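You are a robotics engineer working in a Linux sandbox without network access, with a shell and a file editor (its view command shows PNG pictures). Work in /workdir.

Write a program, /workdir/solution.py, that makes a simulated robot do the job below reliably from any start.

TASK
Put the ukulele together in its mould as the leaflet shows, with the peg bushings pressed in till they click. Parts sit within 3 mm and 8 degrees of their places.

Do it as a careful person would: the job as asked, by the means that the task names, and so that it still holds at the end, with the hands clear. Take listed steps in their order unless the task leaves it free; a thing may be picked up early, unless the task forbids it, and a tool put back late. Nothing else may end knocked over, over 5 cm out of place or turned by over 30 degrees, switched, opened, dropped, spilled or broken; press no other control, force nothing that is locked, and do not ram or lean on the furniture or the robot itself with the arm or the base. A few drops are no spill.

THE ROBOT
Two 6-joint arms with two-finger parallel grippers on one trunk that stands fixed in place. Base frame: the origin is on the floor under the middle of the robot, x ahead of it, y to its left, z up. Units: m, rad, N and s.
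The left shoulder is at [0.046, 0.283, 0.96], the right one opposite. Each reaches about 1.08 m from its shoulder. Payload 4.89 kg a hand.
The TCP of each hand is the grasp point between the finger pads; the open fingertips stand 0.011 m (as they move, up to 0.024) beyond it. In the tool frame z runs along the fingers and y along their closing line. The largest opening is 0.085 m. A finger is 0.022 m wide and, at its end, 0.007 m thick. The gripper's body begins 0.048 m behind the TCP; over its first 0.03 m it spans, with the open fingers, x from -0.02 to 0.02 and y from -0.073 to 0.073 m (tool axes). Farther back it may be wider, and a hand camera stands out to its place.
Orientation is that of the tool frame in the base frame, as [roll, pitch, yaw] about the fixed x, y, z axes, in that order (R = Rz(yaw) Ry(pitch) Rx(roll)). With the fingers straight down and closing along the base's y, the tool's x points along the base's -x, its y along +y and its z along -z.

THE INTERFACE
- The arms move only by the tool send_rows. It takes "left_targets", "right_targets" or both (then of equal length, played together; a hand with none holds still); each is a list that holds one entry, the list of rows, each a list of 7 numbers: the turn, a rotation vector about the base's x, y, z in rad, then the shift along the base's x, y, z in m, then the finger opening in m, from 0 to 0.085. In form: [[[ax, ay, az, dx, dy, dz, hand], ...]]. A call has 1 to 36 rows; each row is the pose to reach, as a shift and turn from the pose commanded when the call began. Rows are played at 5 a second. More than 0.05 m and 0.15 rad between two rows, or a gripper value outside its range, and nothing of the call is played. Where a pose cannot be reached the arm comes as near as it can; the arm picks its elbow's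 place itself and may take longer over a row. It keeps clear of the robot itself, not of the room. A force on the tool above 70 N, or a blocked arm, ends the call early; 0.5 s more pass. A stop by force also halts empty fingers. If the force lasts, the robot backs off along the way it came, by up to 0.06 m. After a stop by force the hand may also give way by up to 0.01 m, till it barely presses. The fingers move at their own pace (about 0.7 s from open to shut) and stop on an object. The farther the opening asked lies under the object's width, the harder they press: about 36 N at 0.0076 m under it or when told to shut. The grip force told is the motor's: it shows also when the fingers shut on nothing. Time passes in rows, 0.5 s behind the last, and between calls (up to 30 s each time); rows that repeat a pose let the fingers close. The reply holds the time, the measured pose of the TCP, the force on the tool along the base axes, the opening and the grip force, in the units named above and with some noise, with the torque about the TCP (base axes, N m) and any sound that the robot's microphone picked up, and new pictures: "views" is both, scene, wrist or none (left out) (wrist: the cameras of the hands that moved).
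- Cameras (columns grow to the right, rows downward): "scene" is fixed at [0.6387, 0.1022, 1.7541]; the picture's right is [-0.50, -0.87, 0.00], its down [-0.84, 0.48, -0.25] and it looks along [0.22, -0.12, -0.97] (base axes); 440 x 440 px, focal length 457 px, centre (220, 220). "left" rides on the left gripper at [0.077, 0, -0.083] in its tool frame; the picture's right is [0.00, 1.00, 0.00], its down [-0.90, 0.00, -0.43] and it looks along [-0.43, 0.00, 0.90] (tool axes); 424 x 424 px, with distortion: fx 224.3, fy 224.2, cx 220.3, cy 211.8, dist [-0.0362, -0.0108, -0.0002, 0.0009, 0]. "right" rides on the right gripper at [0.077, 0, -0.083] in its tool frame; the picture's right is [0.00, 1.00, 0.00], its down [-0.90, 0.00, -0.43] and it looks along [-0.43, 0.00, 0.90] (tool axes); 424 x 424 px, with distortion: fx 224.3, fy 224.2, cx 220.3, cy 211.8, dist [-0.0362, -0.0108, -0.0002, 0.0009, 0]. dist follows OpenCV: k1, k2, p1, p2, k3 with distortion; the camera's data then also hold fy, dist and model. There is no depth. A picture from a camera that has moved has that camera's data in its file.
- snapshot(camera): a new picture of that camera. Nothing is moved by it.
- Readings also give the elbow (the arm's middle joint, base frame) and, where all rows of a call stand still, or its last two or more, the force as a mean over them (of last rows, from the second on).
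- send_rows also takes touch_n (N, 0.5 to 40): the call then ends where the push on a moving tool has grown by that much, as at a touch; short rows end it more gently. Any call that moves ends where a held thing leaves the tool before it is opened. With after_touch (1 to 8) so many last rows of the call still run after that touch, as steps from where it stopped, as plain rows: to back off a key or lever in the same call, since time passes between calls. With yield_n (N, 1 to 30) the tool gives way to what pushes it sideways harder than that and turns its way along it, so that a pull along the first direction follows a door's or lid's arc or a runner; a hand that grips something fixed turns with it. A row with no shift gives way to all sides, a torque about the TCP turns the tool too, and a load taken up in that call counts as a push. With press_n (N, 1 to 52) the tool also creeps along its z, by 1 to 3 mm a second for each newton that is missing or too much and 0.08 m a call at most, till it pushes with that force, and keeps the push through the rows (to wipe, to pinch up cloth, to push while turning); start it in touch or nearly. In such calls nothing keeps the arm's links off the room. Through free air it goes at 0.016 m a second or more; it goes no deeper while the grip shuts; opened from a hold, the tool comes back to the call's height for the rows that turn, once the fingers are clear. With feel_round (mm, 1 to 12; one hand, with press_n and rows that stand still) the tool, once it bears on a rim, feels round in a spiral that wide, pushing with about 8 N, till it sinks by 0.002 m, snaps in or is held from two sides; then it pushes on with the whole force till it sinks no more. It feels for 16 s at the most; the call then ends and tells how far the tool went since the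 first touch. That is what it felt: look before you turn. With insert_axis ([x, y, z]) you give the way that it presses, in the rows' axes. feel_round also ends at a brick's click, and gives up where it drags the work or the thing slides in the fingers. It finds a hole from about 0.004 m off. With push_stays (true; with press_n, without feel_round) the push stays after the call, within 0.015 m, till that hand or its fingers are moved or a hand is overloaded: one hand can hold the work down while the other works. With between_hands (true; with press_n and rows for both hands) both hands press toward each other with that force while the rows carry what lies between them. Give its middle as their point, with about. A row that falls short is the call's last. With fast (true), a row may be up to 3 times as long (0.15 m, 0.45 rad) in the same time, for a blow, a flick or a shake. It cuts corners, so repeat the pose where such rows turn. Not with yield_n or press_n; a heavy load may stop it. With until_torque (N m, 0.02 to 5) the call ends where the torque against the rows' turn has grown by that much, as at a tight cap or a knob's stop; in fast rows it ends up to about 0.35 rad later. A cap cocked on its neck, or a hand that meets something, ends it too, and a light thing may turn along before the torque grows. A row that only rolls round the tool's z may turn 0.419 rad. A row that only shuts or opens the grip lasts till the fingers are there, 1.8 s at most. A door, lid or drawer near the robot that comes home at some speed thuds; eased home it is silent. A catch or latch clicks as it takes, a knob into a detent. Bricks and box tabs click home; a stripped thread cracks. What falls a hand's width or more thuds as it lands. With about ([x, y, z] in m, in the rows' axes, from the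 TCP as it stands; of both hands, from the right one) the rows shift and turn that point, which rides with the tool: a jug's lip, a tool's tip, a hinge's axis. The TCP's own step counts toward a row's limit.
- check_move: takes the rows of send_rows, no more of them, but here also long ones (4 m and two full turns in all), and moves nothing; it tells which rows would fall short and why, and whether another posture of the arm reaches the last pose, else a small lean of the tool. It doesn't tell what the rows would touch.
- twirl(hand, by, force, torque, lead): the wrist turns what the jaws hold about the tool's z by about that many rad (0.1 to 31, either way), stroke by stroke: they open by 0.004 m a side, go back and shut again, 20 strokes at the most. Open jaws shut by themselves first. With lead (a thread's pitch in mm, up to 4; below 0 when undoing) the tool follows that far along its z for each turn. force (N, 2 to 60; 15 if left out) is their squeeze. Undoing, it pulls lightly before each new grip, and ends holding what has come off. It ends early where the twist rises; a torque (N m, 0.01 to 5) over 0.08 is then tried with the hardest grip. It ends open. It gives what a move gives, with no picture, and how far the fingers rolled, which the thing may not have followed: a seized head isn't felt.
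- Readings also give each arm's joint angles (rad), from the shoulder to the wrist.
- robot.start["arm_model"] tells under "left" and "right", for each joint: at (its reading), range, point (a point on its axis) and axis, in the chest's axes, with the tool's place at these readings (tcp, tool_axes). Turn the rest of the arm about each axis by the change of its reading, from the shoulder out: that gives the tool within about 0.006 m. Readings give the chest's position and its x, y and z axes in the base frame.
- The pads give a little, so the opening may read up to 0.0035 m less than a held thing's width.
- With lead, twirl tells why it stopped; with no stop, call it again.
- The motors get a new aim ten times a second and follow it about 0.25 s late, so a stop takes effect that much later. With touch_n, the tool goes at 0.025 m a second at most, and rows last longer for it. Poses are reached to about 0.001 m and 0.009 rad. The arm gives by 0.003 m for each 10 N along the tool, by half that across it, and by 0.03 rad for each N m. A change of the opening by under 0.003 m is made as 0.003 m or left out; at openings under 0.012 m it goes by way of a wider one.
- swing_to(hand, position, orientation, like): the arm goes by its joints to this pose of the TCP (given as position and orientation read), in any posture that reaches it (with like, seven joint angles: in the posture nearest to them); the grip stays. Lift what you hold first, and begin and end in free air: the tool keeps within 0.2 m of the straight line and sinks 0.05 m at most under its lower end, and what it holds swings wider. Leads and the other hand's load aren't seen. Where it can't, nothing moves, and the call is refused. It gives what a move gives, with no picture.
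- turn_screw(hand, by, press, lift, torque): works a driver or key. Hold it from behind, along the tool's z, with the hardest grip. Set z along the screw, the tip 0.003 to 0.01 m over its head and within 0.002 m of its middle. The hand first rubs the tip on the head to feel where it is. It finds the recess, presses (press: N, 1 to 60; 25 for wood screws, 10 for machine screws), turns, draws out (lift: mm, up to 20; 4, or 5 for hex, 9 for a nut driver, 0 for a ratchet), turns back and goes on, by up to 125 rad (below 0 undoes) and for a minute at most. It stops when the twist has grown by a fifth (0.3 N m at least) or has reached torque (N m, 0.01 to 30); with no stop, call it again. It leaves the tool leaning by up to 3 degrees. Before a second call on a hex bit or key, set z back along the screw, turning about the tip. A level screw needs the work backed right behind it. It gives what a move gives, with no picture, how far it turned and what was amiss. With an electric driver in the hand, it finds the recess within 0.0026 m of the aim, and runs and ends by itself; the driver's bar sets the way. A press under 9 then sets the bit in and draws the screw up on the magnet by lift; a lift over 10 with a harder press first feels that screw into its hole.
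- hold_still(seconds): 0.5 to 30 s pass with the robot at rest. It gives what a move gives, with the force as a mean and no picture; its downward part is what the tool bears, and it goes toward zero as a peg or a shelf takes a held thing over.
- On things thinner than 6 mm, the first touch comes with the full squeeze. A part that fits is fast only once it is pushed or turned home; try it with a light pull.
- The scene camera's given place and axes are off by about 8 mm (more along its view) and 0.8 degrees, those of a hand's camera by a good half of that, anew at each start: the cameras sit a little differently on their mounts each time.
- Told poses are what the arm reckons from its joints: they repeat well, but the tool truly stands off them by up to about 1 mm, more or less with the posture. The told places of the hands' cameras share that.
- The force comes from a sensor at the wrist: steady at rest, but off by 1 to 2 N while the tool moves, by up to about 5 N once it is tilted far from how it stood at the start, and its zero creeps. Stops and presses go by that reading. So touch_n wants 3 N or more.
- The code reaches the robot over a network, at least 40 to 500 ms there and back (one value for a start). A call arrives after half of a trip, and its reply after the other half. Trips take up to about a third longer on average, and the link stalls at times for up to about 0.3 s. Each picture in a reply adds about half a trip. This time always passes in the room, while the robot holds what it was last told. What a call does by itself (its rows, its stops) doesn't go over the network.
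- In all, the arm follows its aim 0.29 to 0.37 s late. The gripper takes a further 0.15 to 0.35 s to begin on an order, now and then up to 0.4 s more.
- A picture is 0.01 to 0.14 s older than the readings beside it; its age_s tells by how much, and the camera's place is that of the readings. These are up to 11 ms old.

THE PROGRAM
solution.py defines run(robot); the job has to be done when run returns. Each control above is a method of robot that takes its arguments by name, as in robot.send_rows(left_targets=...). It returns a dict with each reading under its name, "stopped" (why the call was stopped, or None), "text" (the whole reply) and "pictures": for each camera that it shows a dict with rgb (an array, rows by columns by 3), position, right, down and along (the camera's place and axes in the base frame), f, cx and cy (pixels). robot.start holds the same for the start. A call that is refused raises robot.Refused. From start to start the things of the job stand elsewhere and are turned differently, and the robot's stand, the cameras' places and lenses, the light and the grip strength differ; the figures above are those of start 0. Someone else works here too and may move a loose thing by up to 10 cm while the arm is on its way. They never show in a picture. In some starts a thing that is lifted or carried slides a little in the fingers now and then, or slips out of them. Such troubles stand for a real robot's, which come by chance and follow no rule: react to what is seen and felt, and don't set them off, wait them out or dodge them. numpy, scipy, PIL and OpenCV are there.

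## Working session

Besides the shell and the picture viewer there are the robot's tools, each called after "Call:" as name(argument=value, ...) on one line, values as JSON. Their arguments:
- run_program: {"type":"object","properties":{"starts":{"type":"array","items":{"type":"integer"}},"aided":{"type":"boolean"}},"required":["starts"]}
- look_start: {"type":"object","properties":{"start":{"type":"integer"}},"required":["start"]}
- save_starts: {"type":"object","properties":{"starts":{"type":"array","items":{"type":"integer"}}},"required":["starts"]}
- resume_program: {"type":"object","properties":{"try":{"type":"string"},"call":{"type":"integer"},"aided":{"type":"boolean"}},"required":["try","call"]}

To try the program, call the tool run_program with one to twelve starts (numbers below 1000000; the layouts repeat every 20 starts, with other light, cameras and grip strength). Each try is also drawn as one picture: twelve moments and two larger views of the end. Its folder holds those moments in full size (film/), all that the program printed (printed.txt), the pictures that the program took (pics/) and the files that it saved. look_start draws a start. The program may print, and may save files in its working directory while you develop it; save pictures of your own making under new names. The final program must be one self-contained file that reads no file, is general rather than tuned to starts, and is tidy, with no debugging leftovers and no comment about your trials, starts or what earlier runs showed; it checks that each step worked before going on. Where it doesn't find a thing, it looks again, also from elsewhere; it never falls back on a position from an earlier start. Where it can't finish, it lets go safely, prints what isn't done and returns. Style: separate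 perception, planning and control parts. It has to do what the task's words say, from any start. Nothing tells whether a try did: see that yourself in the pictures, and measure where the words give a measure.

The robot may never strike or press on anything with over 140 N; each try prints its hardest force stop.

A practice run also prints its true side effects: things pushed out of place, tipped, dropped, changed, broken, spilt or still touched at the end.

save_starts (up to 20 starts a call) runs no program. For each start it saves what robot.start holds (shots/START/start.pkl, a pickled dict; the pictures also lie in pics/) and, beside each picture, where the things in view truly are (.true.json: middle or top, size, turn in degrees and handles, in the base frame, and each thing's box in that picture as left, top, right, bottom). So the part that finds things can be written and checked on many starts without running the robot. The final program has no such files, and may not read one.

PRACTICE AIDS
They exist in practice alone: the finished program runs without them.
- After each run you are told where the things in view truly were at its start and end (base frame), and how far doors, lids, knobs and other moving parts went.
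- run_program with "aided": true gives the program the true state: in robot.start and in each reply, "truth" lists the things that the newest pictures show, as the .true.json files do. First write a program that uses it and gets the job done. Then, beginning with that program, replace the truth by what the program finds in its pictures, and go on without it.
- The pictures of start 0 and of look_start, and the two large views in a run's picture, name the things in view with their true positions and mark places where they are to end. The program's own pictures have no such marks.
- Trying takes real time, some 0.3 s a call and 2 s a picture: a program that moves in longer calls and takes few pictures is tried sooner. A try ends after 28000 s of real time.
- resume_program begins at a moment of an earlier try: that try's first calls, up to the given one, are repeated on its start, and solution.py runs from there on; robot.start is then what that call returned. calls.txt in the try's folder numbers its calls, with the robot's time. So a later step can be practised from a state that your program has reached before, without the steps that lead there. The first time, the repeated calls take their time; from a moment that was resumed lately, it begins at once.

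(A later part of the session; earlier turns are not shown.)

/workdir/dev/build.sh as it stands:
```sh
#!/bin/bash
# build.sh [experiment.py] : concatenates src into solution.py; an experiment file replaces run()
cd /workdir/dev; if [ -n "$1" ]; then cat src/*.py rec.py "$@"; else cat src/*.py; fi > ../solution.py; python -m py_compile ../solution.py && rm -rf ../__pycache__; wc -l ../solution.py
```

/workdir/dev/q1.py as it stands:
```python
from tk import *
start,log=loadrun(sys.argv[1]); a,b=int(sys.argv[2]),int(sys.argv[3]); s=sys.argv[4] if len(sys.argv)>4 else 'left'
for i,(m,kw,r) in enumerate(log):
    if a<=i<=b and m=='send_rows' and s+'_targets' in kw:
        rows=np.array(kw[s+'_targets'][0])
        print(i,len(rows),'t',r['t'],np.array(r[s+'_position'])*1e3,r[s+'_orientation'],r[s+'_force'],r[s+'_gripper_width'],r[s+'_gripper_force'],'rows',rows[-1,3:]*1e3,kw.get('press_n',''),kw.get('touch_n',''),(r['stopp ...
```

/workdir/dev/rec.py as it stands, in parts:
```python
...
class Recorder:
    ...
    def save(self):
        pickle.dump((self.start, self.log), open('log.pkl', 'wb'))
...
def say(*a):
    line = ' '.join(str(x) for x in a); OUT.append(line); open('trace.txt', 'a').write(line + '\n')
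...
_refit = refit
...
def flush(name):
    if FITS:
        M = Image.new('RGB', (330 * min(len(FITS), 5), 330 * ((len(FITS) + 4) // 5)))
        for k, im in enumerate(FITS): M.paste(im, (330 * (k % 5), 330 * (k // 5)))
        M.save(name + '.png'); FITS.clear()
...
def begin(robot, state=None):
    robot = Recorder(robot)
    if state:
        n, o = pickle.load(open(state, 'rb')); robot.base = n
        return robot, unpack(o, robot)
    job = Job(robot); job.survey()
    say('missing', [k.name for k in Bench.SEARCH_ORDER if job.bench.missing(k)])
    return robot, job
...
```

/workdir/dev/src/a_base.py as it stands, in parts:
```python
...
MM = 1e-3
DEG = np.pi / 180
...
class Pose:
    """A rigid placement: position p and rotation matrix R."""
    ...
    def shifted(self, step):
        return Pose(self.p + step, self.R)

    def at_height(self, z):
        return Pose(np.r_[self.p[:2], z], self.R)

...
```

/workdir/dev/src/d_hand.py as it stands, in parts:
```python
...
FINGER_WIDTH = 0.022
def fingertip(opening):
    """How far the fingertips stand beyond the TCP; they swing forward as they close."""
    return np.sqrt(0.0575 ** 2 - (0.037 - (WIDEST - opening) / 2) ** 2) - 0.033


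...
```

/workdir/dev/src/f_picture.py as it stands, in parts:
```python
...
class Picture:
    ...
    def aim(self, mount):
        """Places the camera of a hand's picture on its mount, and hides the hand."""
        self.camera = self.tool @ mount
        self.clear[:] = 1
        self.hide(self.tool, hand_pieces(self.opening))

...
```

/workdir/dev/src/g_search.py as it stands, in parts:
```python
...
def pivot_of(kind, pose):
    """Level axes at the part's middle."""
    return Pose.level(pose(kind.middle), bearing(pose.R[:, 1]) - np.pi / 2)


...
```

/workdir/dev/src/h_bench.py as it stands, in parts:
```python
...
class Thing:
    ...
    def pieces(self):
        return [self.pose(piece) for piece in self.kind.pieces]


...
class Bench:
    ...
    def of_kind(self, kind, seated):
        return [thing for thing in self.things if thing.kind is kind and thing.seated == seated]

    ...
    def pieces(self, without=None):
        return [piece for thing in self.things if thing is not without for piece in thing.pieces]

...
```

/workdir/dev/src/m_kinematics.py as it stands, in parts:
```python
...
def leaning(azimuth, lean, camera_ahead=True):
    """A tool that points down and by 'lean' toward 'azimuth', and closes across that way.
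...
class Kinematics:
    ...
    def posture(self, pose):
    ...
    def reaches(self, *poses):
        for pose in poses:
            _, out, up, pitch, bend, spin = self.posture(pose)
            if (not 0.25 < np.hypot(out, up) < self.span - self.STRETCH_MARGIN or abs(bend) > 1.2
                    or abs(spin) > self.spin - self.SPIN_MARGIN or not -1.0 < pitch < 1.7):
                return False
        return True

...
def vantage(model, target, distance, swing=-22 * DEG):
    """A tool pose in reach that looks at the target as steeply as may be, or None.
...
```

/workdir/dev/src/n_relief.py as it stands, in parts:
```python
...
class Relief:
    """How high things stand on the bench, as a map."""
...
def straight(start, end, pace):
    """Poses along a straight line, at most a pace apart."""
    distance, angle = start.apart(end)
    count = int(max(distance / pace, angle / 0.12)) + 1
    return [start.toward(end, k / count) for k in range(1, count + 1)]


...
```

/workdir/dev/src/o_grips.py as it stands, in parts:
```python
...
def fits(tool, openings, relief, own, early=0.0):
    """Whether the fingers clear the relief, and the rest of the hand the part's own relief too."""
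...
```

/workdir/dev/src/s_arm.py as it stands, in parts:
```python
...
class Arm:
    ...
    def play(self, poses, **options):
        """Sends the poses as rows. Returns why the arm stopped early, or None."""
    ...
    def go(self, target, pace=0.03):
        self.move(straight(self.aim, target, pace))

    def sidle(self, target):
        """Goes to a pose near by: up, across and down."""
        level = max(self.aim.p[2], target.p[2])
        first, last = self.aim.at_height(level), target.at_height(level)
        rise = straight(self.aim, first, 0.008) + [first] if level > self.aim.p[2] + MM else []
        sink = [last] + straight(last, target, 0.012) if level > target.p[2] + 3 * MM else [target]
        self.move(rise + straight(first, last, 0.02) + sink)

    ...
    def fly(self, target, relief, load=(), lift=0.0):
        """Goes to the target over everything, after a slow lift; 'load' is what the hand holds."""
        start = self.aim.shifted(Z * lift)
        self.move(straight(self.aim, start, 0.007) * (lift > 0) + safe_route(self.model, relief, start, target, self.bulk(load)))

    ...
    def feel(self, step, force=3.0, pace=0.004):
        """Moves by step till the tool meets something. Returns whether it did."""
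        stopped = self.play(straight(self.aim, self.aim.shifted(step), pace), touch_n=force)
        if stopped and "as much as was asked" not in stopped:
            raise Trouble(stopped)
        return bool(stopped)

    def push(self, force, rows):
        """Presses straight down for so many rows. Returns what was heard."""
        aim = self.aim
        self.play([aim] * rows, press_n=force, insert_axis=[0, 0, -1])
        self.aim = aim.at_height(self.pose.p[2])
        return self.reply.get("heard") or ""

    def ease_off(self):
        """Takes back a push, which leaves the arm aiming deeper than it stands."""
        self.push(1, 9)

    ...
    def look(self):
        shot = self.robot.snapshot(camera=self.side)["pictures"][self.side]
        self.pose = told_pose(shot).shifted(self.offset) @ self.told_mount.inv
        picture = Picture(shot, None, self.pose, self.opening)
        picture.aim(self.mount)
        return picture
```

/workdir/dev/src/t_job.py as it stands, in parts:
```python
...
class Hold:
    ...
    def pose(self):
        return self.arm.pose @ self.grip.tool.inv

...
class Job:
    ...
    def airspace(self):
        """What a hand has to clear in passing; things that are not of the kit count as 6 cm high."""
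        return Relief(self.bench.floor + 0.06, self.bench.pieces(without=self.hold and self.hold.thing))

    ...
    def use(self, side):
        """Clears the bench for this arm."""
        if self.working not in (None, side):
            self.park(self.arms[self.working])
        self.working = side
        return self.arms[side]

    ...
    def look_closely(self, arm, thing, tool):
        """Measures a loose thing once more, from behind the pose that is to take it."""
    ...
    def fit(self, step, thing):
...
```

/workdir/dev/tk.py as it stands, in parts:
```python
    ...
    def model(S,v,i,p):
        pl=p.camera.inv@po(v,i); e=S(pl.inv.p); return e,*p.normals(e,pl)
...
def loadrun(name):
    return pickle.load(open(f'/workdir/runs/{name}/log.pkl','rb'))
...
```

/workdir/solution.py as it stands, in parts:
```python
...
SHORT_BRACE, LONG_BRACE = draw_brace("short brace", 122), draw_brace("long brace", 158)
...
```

View /workdir/v/a.png

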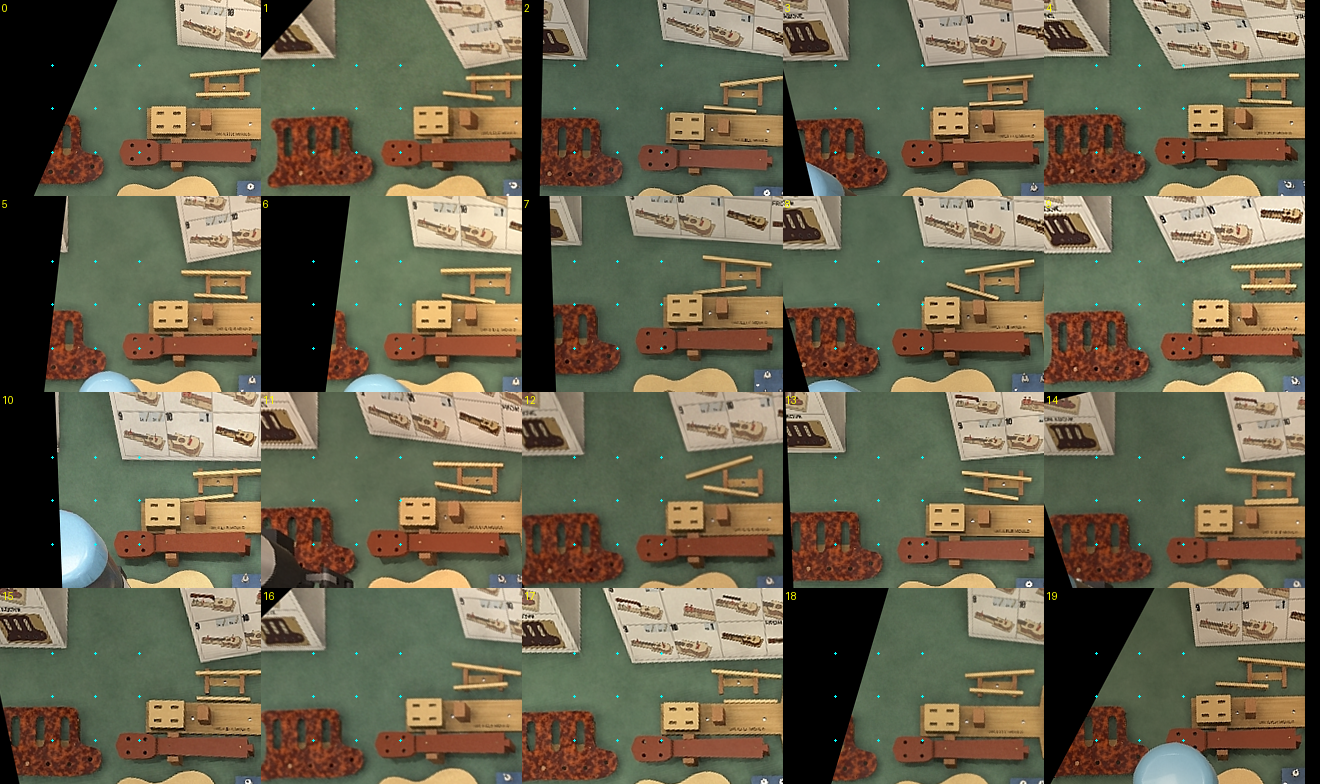

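```bash
cd /workdir/dev; cat > x5.py <<'E'
def drag(job, arm, thing, way, force, azs=(-30,-20,-10,0,10), inset=12):
    kind=thing.kind; L=np.ptp(kind.corners[:,1])
    relief=Relief(job.bench.floor, job.bench.pieces(without=thing))
    def contact():
        s=np.sign(thing.pose.R[1,1]); p=thing.pose(kind.middle+Y*s*(L/2-inset*MM)); return p+Z*np.abs(thing.pose.R[2,[0,2]])@np.array([3.5,5.85])*MM if False else p+Z*(np.abs(thing.pose.R[2,[0,2]])@np.array([3.5,5.85]))*MM
    edge=np.array([-FINGER_WIDTH/2,0,fingertip(0)])
    def path():
        P=[contact()]+[np.r_[w,contact()[2]] for w in way]; out=[P[0]]
        for a,b in zip(P,P[1:]): n=int(np.linalg.norm(b-a)/0.006)+1; out+=[a+(b-a)*k/n for k in range(1,n+1)]
        return out
    best=None
    for az in azs:
        for lean in range(10,50,2):
            R=leaning(az*DEG,lean*DEG); T=[Pose(p-R@edge,R) for p in path()]
            if arm.model.reaches(*T,T[0].shifted(Z*.03)) and all(fits(t.shifted(Z*MM),(0,),relief,relief) for t in T[::2]): best=R; break
        if best is not None: break
    say('drag',kind.name,az,lean,'spin',arm.model.posture(T[0])[5],'from',contact()*1e3)
    R=best; arm.asked=0.0
    job.look_closely(arm,thing,Pose(contact()-R@edge,R)); T=[Pose(p-R@edge,R) for p in path()]
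    arm.sidle(T[0].shifted(Z*5*MM)); arm.look(); arm.feel(-Z*8*MM); say('touch',(arm.pose(edge)-contact())*1e3)
    for k in range(0,len(T),12):
        z=arm.aim.p[2]; r=arm.play([t.at_height(z) for t in T[k:k+13]],press_n=force,insert_axis=[0,0,-1]); say('  at',arm.pose(edge)*1e3,arm.force,r); arm.look()
    arm.ease_off(); arm.go(arm.aim.shifted(Z*.03)); arm.look()
    arm.asked=.05; arm.fly(vantage(arm.model,np.array([1.01,.3,.745]),.2),job.airspace()); arm.look()
def run(robot):
    robot, job = begin(robot, '/workdir/runs/016_start22/state02.pkl')
    try:
        arm=job.use('left')
        th=job.bench.of_kind(SHORT_BRACE,False)[0]
        drag(job,arm,th,[(1.012,.30),(1.005,.34),(.985,.375),(.955,.40)],4)
        job.bench.things.remove(th)
        th=job.bench.of_kind(LONG_BRACE,False)[0]
        drag(job,arm,th,[(1.055,.25),(1.045,.33),(1.025,.39)],4,inset=22)
    except Exception: traceback.print_exc()
    flush('fit'); robot.save()
E
./build.sh x5.py
```

```text
1954 ../solution.py
```

Call:
resume_program(try="016_start22", call=19)

```text
start 22: the program ran to its end; ended at 101 s after 41 calls; force stops 0; side effects: none; picture: runs/025_start22/film.png
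truly, at the start (base frame, m): short brace middle [1.008, 0.144, 0.746], turned -3.0 degrees; long brace middle [1.072, 0.089, 0.754], turned 8.0 degrees; soundboard middle [0.752, 0.24, 0.756], turned -94.0 degrees; ukulele neck middle [0.885, 0.194, 0.768], turned -90.0 degrees; fretboard middle [0.703, -0.128, 0.754], turned -87.0 degrees; bridge middle [0.702, 0.05, 0.744], turned -17.0 degrees; tuning peg middle [0.813, 0.055, 0.769], turned -90.0 degrees; bridge pin middle [0.777, 0.06, 0.759], turned -90.0 degrees; tuning peg middle [0.813, 0.013, 0.769], turned -90.0 degrees; tuning peg middle [0.813, -0.029, 0.769], turned -90.0 degrees; tuning peg middle [0.813, -0.071, 0.769], turned -90.0 degrees; string nut middle [0.777, -0.115, 0.756], turned 0.0 degrees; saddle middle [0.777, -0.2, 0.756], turned 0.0 degrees; peg bushing middle [0.806, -0.11, 0.759], turned -84.0 degrees; peg bushing middle [0.806, -0.157, 0.759], turned -111.0 degrees; peg bushing middle [0.817, -0.201, 0.759], turned -93.0 degrees
truly, at the end (base frame, m): short brace middle [1.009, 0.161, 0.746], turned -4.0 degrees; long brace middle [1.055, 0.107, 0.754], turned -10.0 degrees; soundboard middle [0.752, 0.24, 0.756], turned -94.0 degrees; ukulele neck middle [0.885, 0.194, 0.768], turned -90.0 degrees; fretboard middle [0.703, -0.128, 0.754], turned -87.0 degrees; bridge middle [0.702, 0.05, 0.744], turned -17.0 degrees; string nut middle [0.777, -0.115, 0.756], turned 0.0 degrees; saddle middle [0.777, -0.2, 0.756], turned 0.0 degrees; peg bushing middle [0.806, -0.11, 0.759], turned -84.0 degrees; peg bushing middle [0.806, -0.157, 0.759], turned -111.0 degrees; peg bushing middle [0.817, -0.201, 0.759], turned -93.0 degrees; peg bushing middle [0.804, -0.231, 0.759],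 turned -97.0 degrees; tortoiseshell scratchplate middle [0.898, 0.512, 0.753], turned -90.0 degrees; dome knob middle [0.749, 0.414, 0.749], turned -90.0 degrees; output jack middle [0.753, 0.474, 0.755], turned -90.0 degrees; orange plug middle [0.715, -0.398, 0.746], turned 90.0 degrees
```

```bash
cd /workdir; cat runs/025_start22/trace.txt; ls runs/025_start22/pics | tail -30
```

```text
drag short brace -30 18 spin -2.701199403864499 from [1011.43  193.16  750.44]
   relocate [ -0.24   0.6   -3.79 -92.01   0.28   0.57] sd [0.04 0.14 0.17 5.28 4.9  1.1 ] m0.57 n207
   feel 3.0 asked -8.0 went [-1.02 -0.32 -4.58] True F [ 0.4 -0.5  0.9] w 0.0
touch [ 0.06 -0.67 -0.13]
  at [1012.15  263.67  742.95] [ 0.5 -0.5  0.2] None
  at [1005.52  333.7   739.75] [ 0.8 -3.8  6. ] None
  at [968.09 390.76 739.85] [ 2.3 -1.6  4.2] None
  at [955.33 399.53 739.66] [ 2.2 -2.5  3.5] None
   push (1, 9) went [-1.38  0.07  0.14] F [ 0.7 -1.   1.1] 
drag long brace -30 36 spin -2.7706833808740594 from [1064.66  145.42  759.09]
   relocate [-0.01  0.28  1.09 -0.2  -4.54 -1.41] sd [0.04 0.34 0.16 3.65 3.77 0.99] m0.95 n238
   feel 3.0 asked -8.0 went [-0.95 -0.68 -5.67] True F [ 1.4 -1.3  1.7] w 0.0
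touch [-0.39 -0.21 -0.76]
  at [1058.2   215.5   749.71] [ 0.7 -1.   0.3] None
  at [1050.73  283.55  739.76] [ 1.6 -3.5  3.9] None
  at [1037.5   352.36  739.84] [ 2.  -2.8  3.2] None
  at [1025.29  388.93  739.83] [ 2.  -3.3  3.8] None
   push (1, 9) went [-1.08  0.63  0.14] F [ 1.6 -1.6  1.3] 
037_left.json
037_left.png
040_left.json
040_left.png
043_left.json
043_left.png
045_left.json
045_left.png
049_left.json
049_left.png
051_left.json
051_left.png
054_left.json
054_left.png
056_left.json
056_left.png
059_left.json
059_left.png
063_left.json
063_left.png
065_left.json
065_left.png
068_left.json
068_left.png
070_left.json
070_left.png
074_left.json
074_left.png
076_left.json
076_left.png
```

```bash
cd /workdir/dev; cat > sh.py <<'E'
import sys,glob
from PIL import Image,ImageDraw
import numpy as np
run=sys.argv[1]; fs=sorted(glob.glob(f'/workdir/runs/{run}/pics/*.png')); fs=eval('fs['+sys.argv[2]+']') if ':' in sys.argv[2] else [fs[int(i)] for i in sys.argv[2].split(',')]
crop=eval(sys.argv[3]) if len(sys.argv)>3 else (0,0,424,424); S=int(sys.argv[4]) if len(sys.argv)>4 else 330; n=1320//S; H=S*(crop[3]-crop[1])//(crop[2]-crop[0])
M=Image.new('RGB',(S*min(n,len(fs)),H*((len(fs)+n-1)//n)))
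for k,f in enumerate(fs):
    im=Image.open(f).convert('RGB').crop(crop).resize((S,H),Image.BICUBIC); im=Image.fromarray((255*(np.array(im)/255)**.8).astype(np.uint8)); ImageDraw.Draw(im).text((2,2),f.split('/')[-1][:-4],fill='yellow'); M.paste(im,(S*(k%n),H*(k//n)))
M.save('/workdir/v/a.png')
E
python sh.py 025_start22 -18:-2 "(62,100,362,360)"; python q1.py 025_start22 4 12
```

```text
5 6 t 46.9 [1014.4  190.7  782. ] [3.138, -0.314, -0.522] [0.1, -0.2, 0.6] 0.0 30.1 rows [ 19.89 -11.   -20.27   0.  ]    
7 3 t 48.5 [1014.3  190.7  777.5] [3.138, -0.314, -0.522] [0.4, -0.5, 0.9] 0.0 28.3 rows [ 0.  0. -8.  0.]  3.0 stopped in row 3 (left hand):  
8 13 t 51.9 [1014.8  262.3  769.4] [3.136, -0.314, -0.522] [0.5, -0.5, 0.2] 0.0 31.1 rows [ 0.15 71.78  0.    0.  ] 4   
10 13 t 55.4 [1008.   332.1  766.2] [-3.136, -0.315, -0.526] [0.8, -3.8, 6.0] 0.0 30.5 rows [-6.23 70.5   0.    0.  ] 4   
12 13 t 58.9 [970.6 389.2 766.3] [-3.138, -0.315, -0.526] [2.3, -1.6, 4.2] 0.0 30.8 rows [-37.57  55.7    0.     0.  ] 4   
```

View /workdir/v/a.png

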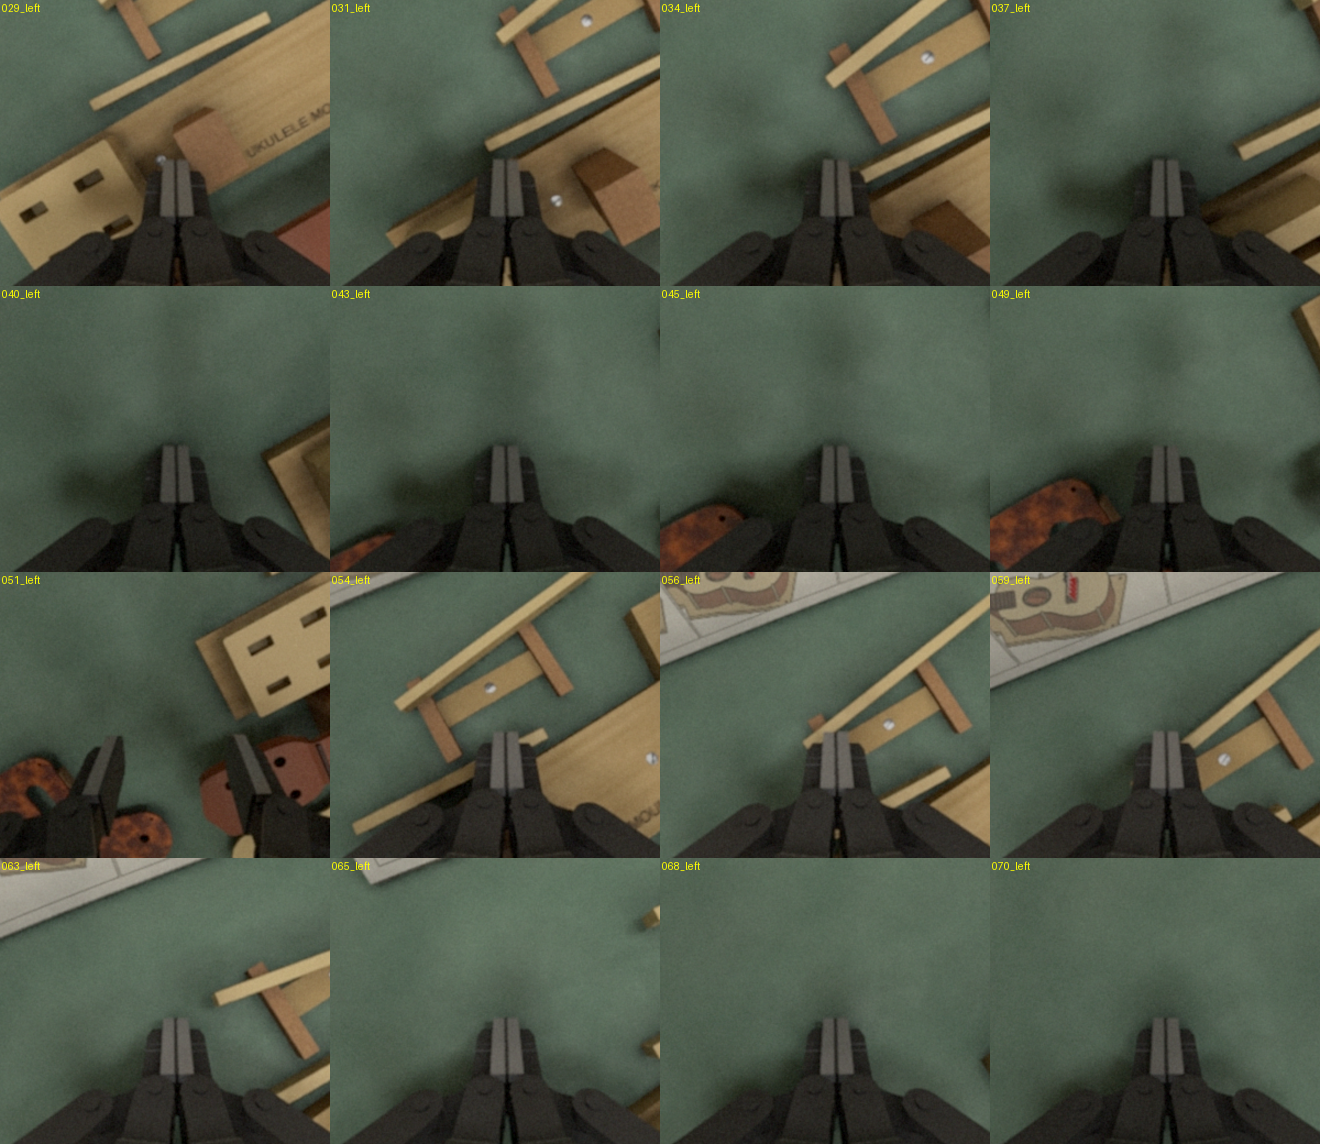

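```bash
cd /workdir/dev; cat > x5.py <<'E'
def run(robot):
    robot, job = begin(robot, '/workdir/runs/016_start22/state02.pkl')
    try:
        arm=job.use('left')
        th=job.bench.of_kind(SHORT_BRACE,False)[0]; kind=th.kind
        R=leaning(-10*DEG,22*DEG); edge=np.array([-FINGER_WIDTH/2,0,fingertip(0)]); arm.asked=0.0
        R=leaning(-12*DEG,23*DEG)
        axis=lambda: th.pose.R[:,1]*np.sign(th.pose.R[1,1])
        c=lambda: th.middle+axis()*(-0.02)+Z*5.85*MM
        say('spin',arm.model.posture(Pose(c()-R@edge,R))[5],arm.model.reaches(Pose(c()-R@edge,R)))
        R=leaning(-26*DEG,26*DEG)
        job.look_closely(arm,th,Pose(c()-R@edge,R)); T=Pose(c()-R@edge,R); ax=axis()*(1,1,0)
        arm.sidle(T.shifted(Z*5*MM)); arm.feel(-Z*8*MM); say('touch',(arm.pose(edge)-c())*1e3)
        def measure():
            p=arm.look(); pose,fit=_refit(kind.shape,th.pose,pivot_of(kind,th.pose),[p],[1e-3,5e-3,0,0,0,.02],(8,6,4,2,1.5)); d=(pose.p-th.pose.p)@ax*1e3; th.pose=pose; return round(d,1),round(fit.match,2)
        measure()
        for force,pace in ((4,.001),(4,.004),(8,.001),(8,.004),(2,.001),(15,.002)):
            arm.push(force,6); p=arm.pose.p; th0=th.pose; th.pose=th.pose.shifted(ax*.003)
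            arm.play(straight(arm.aim,arm.aim.shifted(ax*.006),pace*1.01),press_n=force,insert_axis=[0,0,-1]); measure()
            say(force,pace,'finger %.1f'%((arm.pose.p-p)@ax*1e3),'brace %.1f'%((th.pose.p-th0.p)@ax*1e3),arm.force)
        arm.ease_off(); arm.go(arm.aim.shifted(Z*.03)); arm.look()
    except Exception: traceback.print_exc()
    flush('fit'); robot.save()
E
./build.sh x5.py
```

```text
1942 ../solution.py
```

Call:
resume_program(try="016_start22", call=19)

```text
start 22: the program ran to its end; ended at 75 s after 29 calls; force stops 0; side effects: none; picture: runs/026_start22/film.png
truly, at the start (base frame, m): short brace middle [1.008, 0.144, 0.746], turned -3.0 degrees; long brace middle [1.072, 0.089, 0.754], turned 8.0 degrees; soundboard middle [0.752, 0.24, 0.756], turned -94.0 degrees; ukulele neck middle [0.885, 0.194, 0.768], turned -90.0 degrees; fretboard middle [0.703, -0.128, 0.754], turned -87.0 degrees; bridge middle [0.702, 0.05, 0.744], turned -17.0 degrees; tuning peg middle [0.813, 0.055, 0.769], turned -90.0 degrees; bridge pin middle [0.777, 0.06, 0.759], turned -90.0 degrees; tuning peg middle [0.813, 0.013, 0.769], turned -90.0 degrees; tuning peg middle [0.813, -0.029, 0.769], turned -90.0 degrees; tuning peg middle [0.813, -0.071, 0.769], turned -90.0 degrees; string nut middle [0.777, -0.115, 0.756], turned 0.0 degrees; saddle middle [0.777, -0.2, 0.756], turned 0.0 degrees; peg bushing middle [0.806, -0.11, 0.759], turned -84.0 degrees; peg bushing middle [0.806, -0.157, 0.759], turned -111.0 degrees; peg bushing middle [0.817, -0.201, 0.759], turned -93.0 degrees
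truly, at the end (base frame, m): short brace middle [1.01, 0.178, 0.746], turned -3.0 degrees; long brace middle [1.072, 0.089, 0.754], turned 8.0 degrees; soundboard middle [0.752, 0.24, 0.756], turned -94.0 degrees; ukulele neck middle [0.885, 0.194, 0.768], turned -90.0 degrees; fretboard middle [0.703, -0.128, 0.754], turned -87.0 degrees; bridge middle [0.702, 0.05, 0.744], turned -17.0 degrees; string nut middle [0.777, -0.115, 0.756], turned 0.0 degrees; saddle middle [0.777, -0.2, 0.756], turned 0.0 degrees; peg bushing middle [0.806, -0.11, 0.759], turned -84.0 degrees; peg bushing middle [0.806, -0.157, 0.759], turned -111.0 degrees; peg bushing middle [0.817, -0.201, 0.759], turned -93.0 degrees; peg bushing middle [0.804, -0.231, 0.759], turned -97.0 degrees; leaflet middle [1.239, 0.083, 0.873], turned -97.0 degrees; orange plug middle [0.715, -0.398, 0.746], turned 90.0 degrees; orange plug middle [0.715, -0.442, 0.746], turned 90.0 degrees; green plug middle [0.715, -0.352, 0.746], turned 90.0 degrees
```

```bash
cd /workdir; cat runs/026_start22/trace.txt
```

```text
spin -3.098148373633635 False
   relocate [ -0.24   0.54  -3.8  -93.12  -1.3   -0.13] sd [0.05 0.18 0.16 5.62 4.96 1.32] m0.64 n204
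   feel 3.0 asked -8.0 went [-0.2  0.  -6.2] True F [ 1.  -0.9  1.7] w 0.0
touch [-0.31 -0.39 -0.23]
   push (4, 6) went [-0.89 -0.36  0.03] F [ 1.1 -1.   3.3] 
4 0.001 finger 5.9 brace 5.4 [ 0.2 -2.7  4.2]
   push (4, 6) went [-0.58 -0.25  0.28] F [ 1.2 -1.6  4.5] 
4 0.004 finger 6.8 brace 5.2 [ 0.9 -2.4  3.8]
   push (8, 6) went [-0.85 -0.41  0.01] F [-0.4 -1.9  7.2] 
8 0.001 finger 5.5 brace 5.0 [ 1.7 -3.7  7. ]
   push (8, 6) went [-0.76 -0.18 -0.06] F [ 1.5 -3.3  8.3] 
8 0.004 finger 5.0 brace 4.8 [ 0.3 -4.5 10. ]
   push (2, 6) went [-0.57  1.58  0.23] F [ 0.2 -0.8  1.1] 
2 0.001 finger 6.4 brace 8.0 [ 0.2 -1.2  1.4]
   push (15, 6) went [-0.3  -0.54  0.04] F [-1.9 -0.2 15.6] 
15 0.002 finger 3.9 brace 3.2 [-0.5 -6.7 14.3]
   push (1, 9) went [-1.52  2.52  1.02] F [ 0.7 -1.2  0.6] 
```

```bash
cd /workdir/dev; cat > x5.py <<'E'
def drag(job, arm, thing, way, force, azs=(-30,-20,-10,0,10), inset=22):
    kind=thing.kind; L=np.ptp(kind.corners[:,1])
    relief=Relief(job.bench.floor, job.bench.pieces(without=thing))
    def contact():
        s=np.sign(thing.pose.R[1,1]); p=thing.pose(kind.middle+Y*s*(L/2-inset*MM)); return p+Z*(np.abs(thing.pose.R[2,[0,2]])@np.array([3.5,5.85]))*MM
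    edge=np.array([-FINGER_WIDTH/2,0,fingertip(0)])
    def path():
        P=[contact()]+[np.r_[w,contact()[2]] for w in way]; out=[P[0]]
        for a,b in zip(P,P[1:]): n=int(np.linalg.norm(b-a)/0.004)+1; out+=[a+(b-a)*k/n for k in range(1,n+1)]
        return out
    best=None
    for az in azs:
        for lean in range(10,50,2):
            R=leaning(az*DEG,lean*DEG); T=[Pose(p-R@edge,R) for p in path()]
            if arm.model.reaches(*T,T[0].shifted(Z*.03)) and all(fits(t.shifted(Z*MM),(0,),relief,relief) for t in T[::2]): best=R; break
        if best is not None: break
    say('drag',kind.name,az,lean,'spin',arm.model.posture(T[0])[5],'from',contact()*1e3)
    R=best; arm.asked=0.0
    job.look_closely(arm,thing,Pose(contact()-R@edge,R)); T=[Pose(p-R@edge,R) for p in path()]
    arm.sidle(T[0].shifted(Z*5*MM)); arm.feel(-Z*8*MM); say('touch',(arm.pose(edge)-contact())*1e3); arm.push(force,6); arm.look()
    for k in range(0,len(T),15):
        z=arm.aim.p[2]; r=arm.play([t.at_height(z) for t in T[k:k+16]],press_n=force,insert_axis=[0,0,-1]); say('  at',arm.pose(edge)*1e3,arm.force,r); arm.look()
    arm.ease_off(); arm.go(arm.aim.shifted(Z*.03)); arm.look()
    arm.asked=.05; arm.fly(vantage(arm.model,np.array([1.03,.3,.745]),.2),job.airspace()); arm.look()
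def run(robot):
    robot, job = begin(robot, '/workdir/runs/016_start22/state02.pkl')
    try:
        arm=job.use('left')
        th=job.bench.of_kind(SHORT_BRACE,False)[0]
        drag(job,arm,th,[(1.015,.29),(1.005,.33),(.985,.36),(.96,.385)],8)
        job.bench.things.remove(th)
        th=job.bench.of_kind(LONG_BRACE,False)[0]
        drag(job,arm,th,[(1.055,.25),(1.045,.33),(1.025,.39)],8,inset=22)
    except Exception: traceback.print_exc()
    flush('fit'); robot.save()
E
./build.sh x5.py
```

```text
1954 ../solution.py
```

Call:
resume_program(try="016_start22", call=19)

```text
start 22: the program ran to its end; ended at 42 s after 2 calls; force stops 1, the hardest at 70 N; side effects: none; picture: runs/027_start22/film.png
truly, at the start (base frame, m): short brace middle [1.008, 0.144, 0.746], turned -3.0 degrees; long brace middle [1.072, 0.089, 0.754], turned 8.0 degrees; soundboard middle [0.752, 0.24, 0.756], turned -94.0 degrees; ukulele neck middle [0.885, 0.194, 0.768], turned -90.0 degrees; fretboard middle [0.703, -0.128, 0.754], turned -87.0 degrees; bridge middle [0.702, 0.05, 0.744], turned -17.0 degrees; tuning peg middle [0.813, 0.055, 0.769], turned -90.0 degrees; bridge pin middle [0.777, 0.06, 0.759], turned -90.0 degrees; tuning peg middle [0.813, 0.013, 0.769], turned -90.0 degrees; tuning peg middle [0.813, -0.029, 0.769], turned -90.0 degrees; tuning peg middle [0.813, -0.071, 0.769], turned -90.0 degrees; string nut middle [0.777, -0.115, 0.756], turned 0.0 degrees; saddle middle [0.777, -0.2, 0.756], turned 0.0 degrees; peg bushing middle [0.806, -0.11, 0.759], turned -84.0 degrees; peg bushing middle [0.806, -0.157, 0.759], turned -111.0 degrees; peg bushing middle [0.817, -0.201, 0.759], turned -93.0 degrees
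truly, at the end (base frame, m): short brace middle [1.008, 0.144, 0.746], turned -3.0 degrees; long brace middle [1.072, 0.089, 0.754], turned 8.0 degrees; soundboard middle [0.752, 0.24, 0.756], turned -94.0 degrees; ukulele neck middle [0.885, 0.194, 0.768], turned -90.0 degrees; fretboard middle [0.703, -0.128, 0.754], turned -87.0 degrees; bridge middle [0.702, 0.05, 0.744], turned -17.0 degrees; string nut middle [0.777, -0.115, 0.756], turned 0.0 degrees; saddle middle [0.777, -0.2, 0.756], turned 0.0 degrees; peg bushing middle [0.806, -0.11, 0.759], turned -84.0 degrees; peg bushing middle [0.806, -0.157, 0.759], turned -111.0 degrees; peg bushing middle [0.817, -0.201, 0.759], turned -93.0 degrees; peg bushing middle [0.804, -0.231, 0.759], turned -97.0 degrees; orange plug middle [0.715, -0.398, 0.746], turned 90.0 degrees; orange plug middle [0.715, -0.442, 0.746], turned 90.0 degrees; green plug middle [0.715, -0.352, 0.746], turned 90.0 degrees; leaflet middle [1.239, 0.083, 0.873], turned -97.0 degrees
Traceback (most recent call last):
  File "solution.py", line 1949, in run
    drag(job,arm,th,[(1.015,.29),(1.005,.33),(.985,.36),(.96,.385)],8)
    ~~~~^^^^^^^^^^^^^^^^^^^^^^^^^^^^^^^^^^^^^^^^^^^^^^^^^^^^^^^^^^^^^^
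  File "solution.py", line 1938, in drag
    job.look_closely(arm,thing,Pose(contact()-R@edge,R)); T=[Pose(p-R@edge,R) for p in path()]
    ~~~~~~~~~~~~~~~~^^^^^^^^^^^^^^^^^^^^^^^^^^^^^^^^^^^^
  File "solution.py", line 1653, in look_closely
    arm.fly(arm.model.in_reach(looking(thing.middle, 0.09 + thing.kind.radius, tool.R)), self.airspace())
    ~~~~~~~^^^^^^^^^^^^^^^^^^^^^^^^^^^^^^^^^^^^^^^^^^^^^^^^^^^^^^^^^^^^^^^^^^^^^^^^^^^^^^^^^^^^^^^^^^^^^^
  File "solution.py", line 1518, in fly
    self.move(straight(self.aim, start, 0.007) * (lift > 0) + safe_route(self.model, relief, start, target, self.bulk(load)))
    ~~~~~~~~~^^^^^^^^^^^^^^^^^^^^^^^^^^^^^^^^^^^^^^^^^^^^^^^^^^^^^^^^^^^^^^^^^^^^^^^^^^^^^^^^^^^^^^^^^^^^^^^^^^^^^^^^^^^^^^^^
  File "solution.py", line 1493, in move
    raise Trouble(stopped)
<run_path>.Trouble: stopped in row 19 (left hand): the force on the tool passed its limit at 70 N (the readings are from after the stop); the commanded pose is now the measured one
```

```bash
cd /workdir; cat runs/027_start22/trace.txt; cd dev; python sh.py 027_start22 -18: "(0,0,424,360)" 264
```

```text
drag short brace -30 18 spin -2.7119104255820723 from [1010.81  183.23  751.42]
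   ! stops so far: 1, the hardest at 70 N stopped in row 19 (left hand): the force on the tool passed its limit at 70 N (the readings are from after the stop); the commanded pose is now the measured one
```

View /workdir/v/a.png

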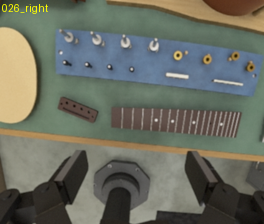

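```bash
cd /workdir/dev; python - <<'E'
from tk import *
for run in ('025_start22','027_start22'):
    start,log=loadrun(run); print(run,start['left_position'],start['right_position'],start['left_orientation'],start['left_gripper_width'])
    for m,kw,r in log[:2]:
        k=[k for k in kw][0]; rows=np.array(kw[k][0]); print(k,len(rows),rows[[0,len(rows)//2,-1]].round(3).tolist(),r['t'],r['left_position'],r['left_orientation'],r['right_position'],r['left_force'],r['left_torque'],r['left_gripper_width'])
E
cat ../runs/027_start22/calls.txt | tail -8
```

```text
025_start22 [0.5551, 0.4423, 0.9846] [0.686, -0.0605, 0.8994] [-3.136, -0.174, -0.388] 0.0852
right_targets 12 [[-0.0, 0.0, -0.025, -0.001, -0.021, 0.004, 0.085], [0.0, 0.0, -0.319, -0.064, -0.244, 0.055, 0.085], [0.0, 0.0, -0.49, -0.132, -0.338, 0.084, 0.085]] 36.9 [0.5552, 0.4422, 0.9846] [-3.136, -0.174, -0.388] [0.5539, -0.3987, 0.9837] [0.3, 0.0, 0.7] [0.0, 0.05, 0.02] 0.0852
left_targets 19 [[-0.0, -0.005, -0.005, 0.016, -0.003, -0.005, 0.0], [-0.034, -0.094, -0.101, 0.3, -0.155, -0.098, 0.0], [-0.061, -0.126, -0.139, 0.395, -0.264, -0.188, 0.0]] 41.7 [0.9504, 0.1794, 0.81] [-3.136, -0.335, -0.525] [0.5534, -0.3986, 0.9841] [-3.5, 2.3, 22.7] [-0.17, -0.04, 0.03] 0.0
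027_start22 [0.5549, 0.4424, 0.9845] [0.6859, -0.0605, 0.8993] [-3.137, -0.175, -0.387] 0.0852
right_targets 12 [[-0.0, 0.0, -0.025, -0.001, -0.021, 0.004, 0.085], [0.0, 0.0, -0.319, -0.064, -0.244, 0.055, 0.085], [0.0, 0.0, -0.49, -0.132, -0.338, 0.084, 0.085]] 36.9 [0.555, 0.4423, 0.9845] [-3.137, -0.175, -0.387] [0.5542, -0.3992, 0.9838] [0.4, 0.1, 0.5] [-0.01, 0.06, 0.01] 0.0852
left_targets 19 [[-0.0, -0.005, -0.005, 0.016, -0.003, -0.005, 0.0], [-0.034, -0.094, -0.101, 0.3, -0.155, -0.098, 0.0], [-0.061, -0.126, -0.139, 0.395, -0.264, -0.188, 0.0]] 42.0 [0.9505, 0.1823, 0.8079] [-3.14, -0.326, -0.522] [0.5542, -0.3989, 0.984] [1.5, -0.1, 0.2] [0.06, 0.17, 0.03] 0.0089
14 29.0 s send_rows
15 29.1 s snapshot
16 31.0 s send_rows
17 31.1 s snapshot
18 33.4 s send_rows
19 33.5 s snapshot
20 36.9 s send_rows
21 42.0 s send_rows
```

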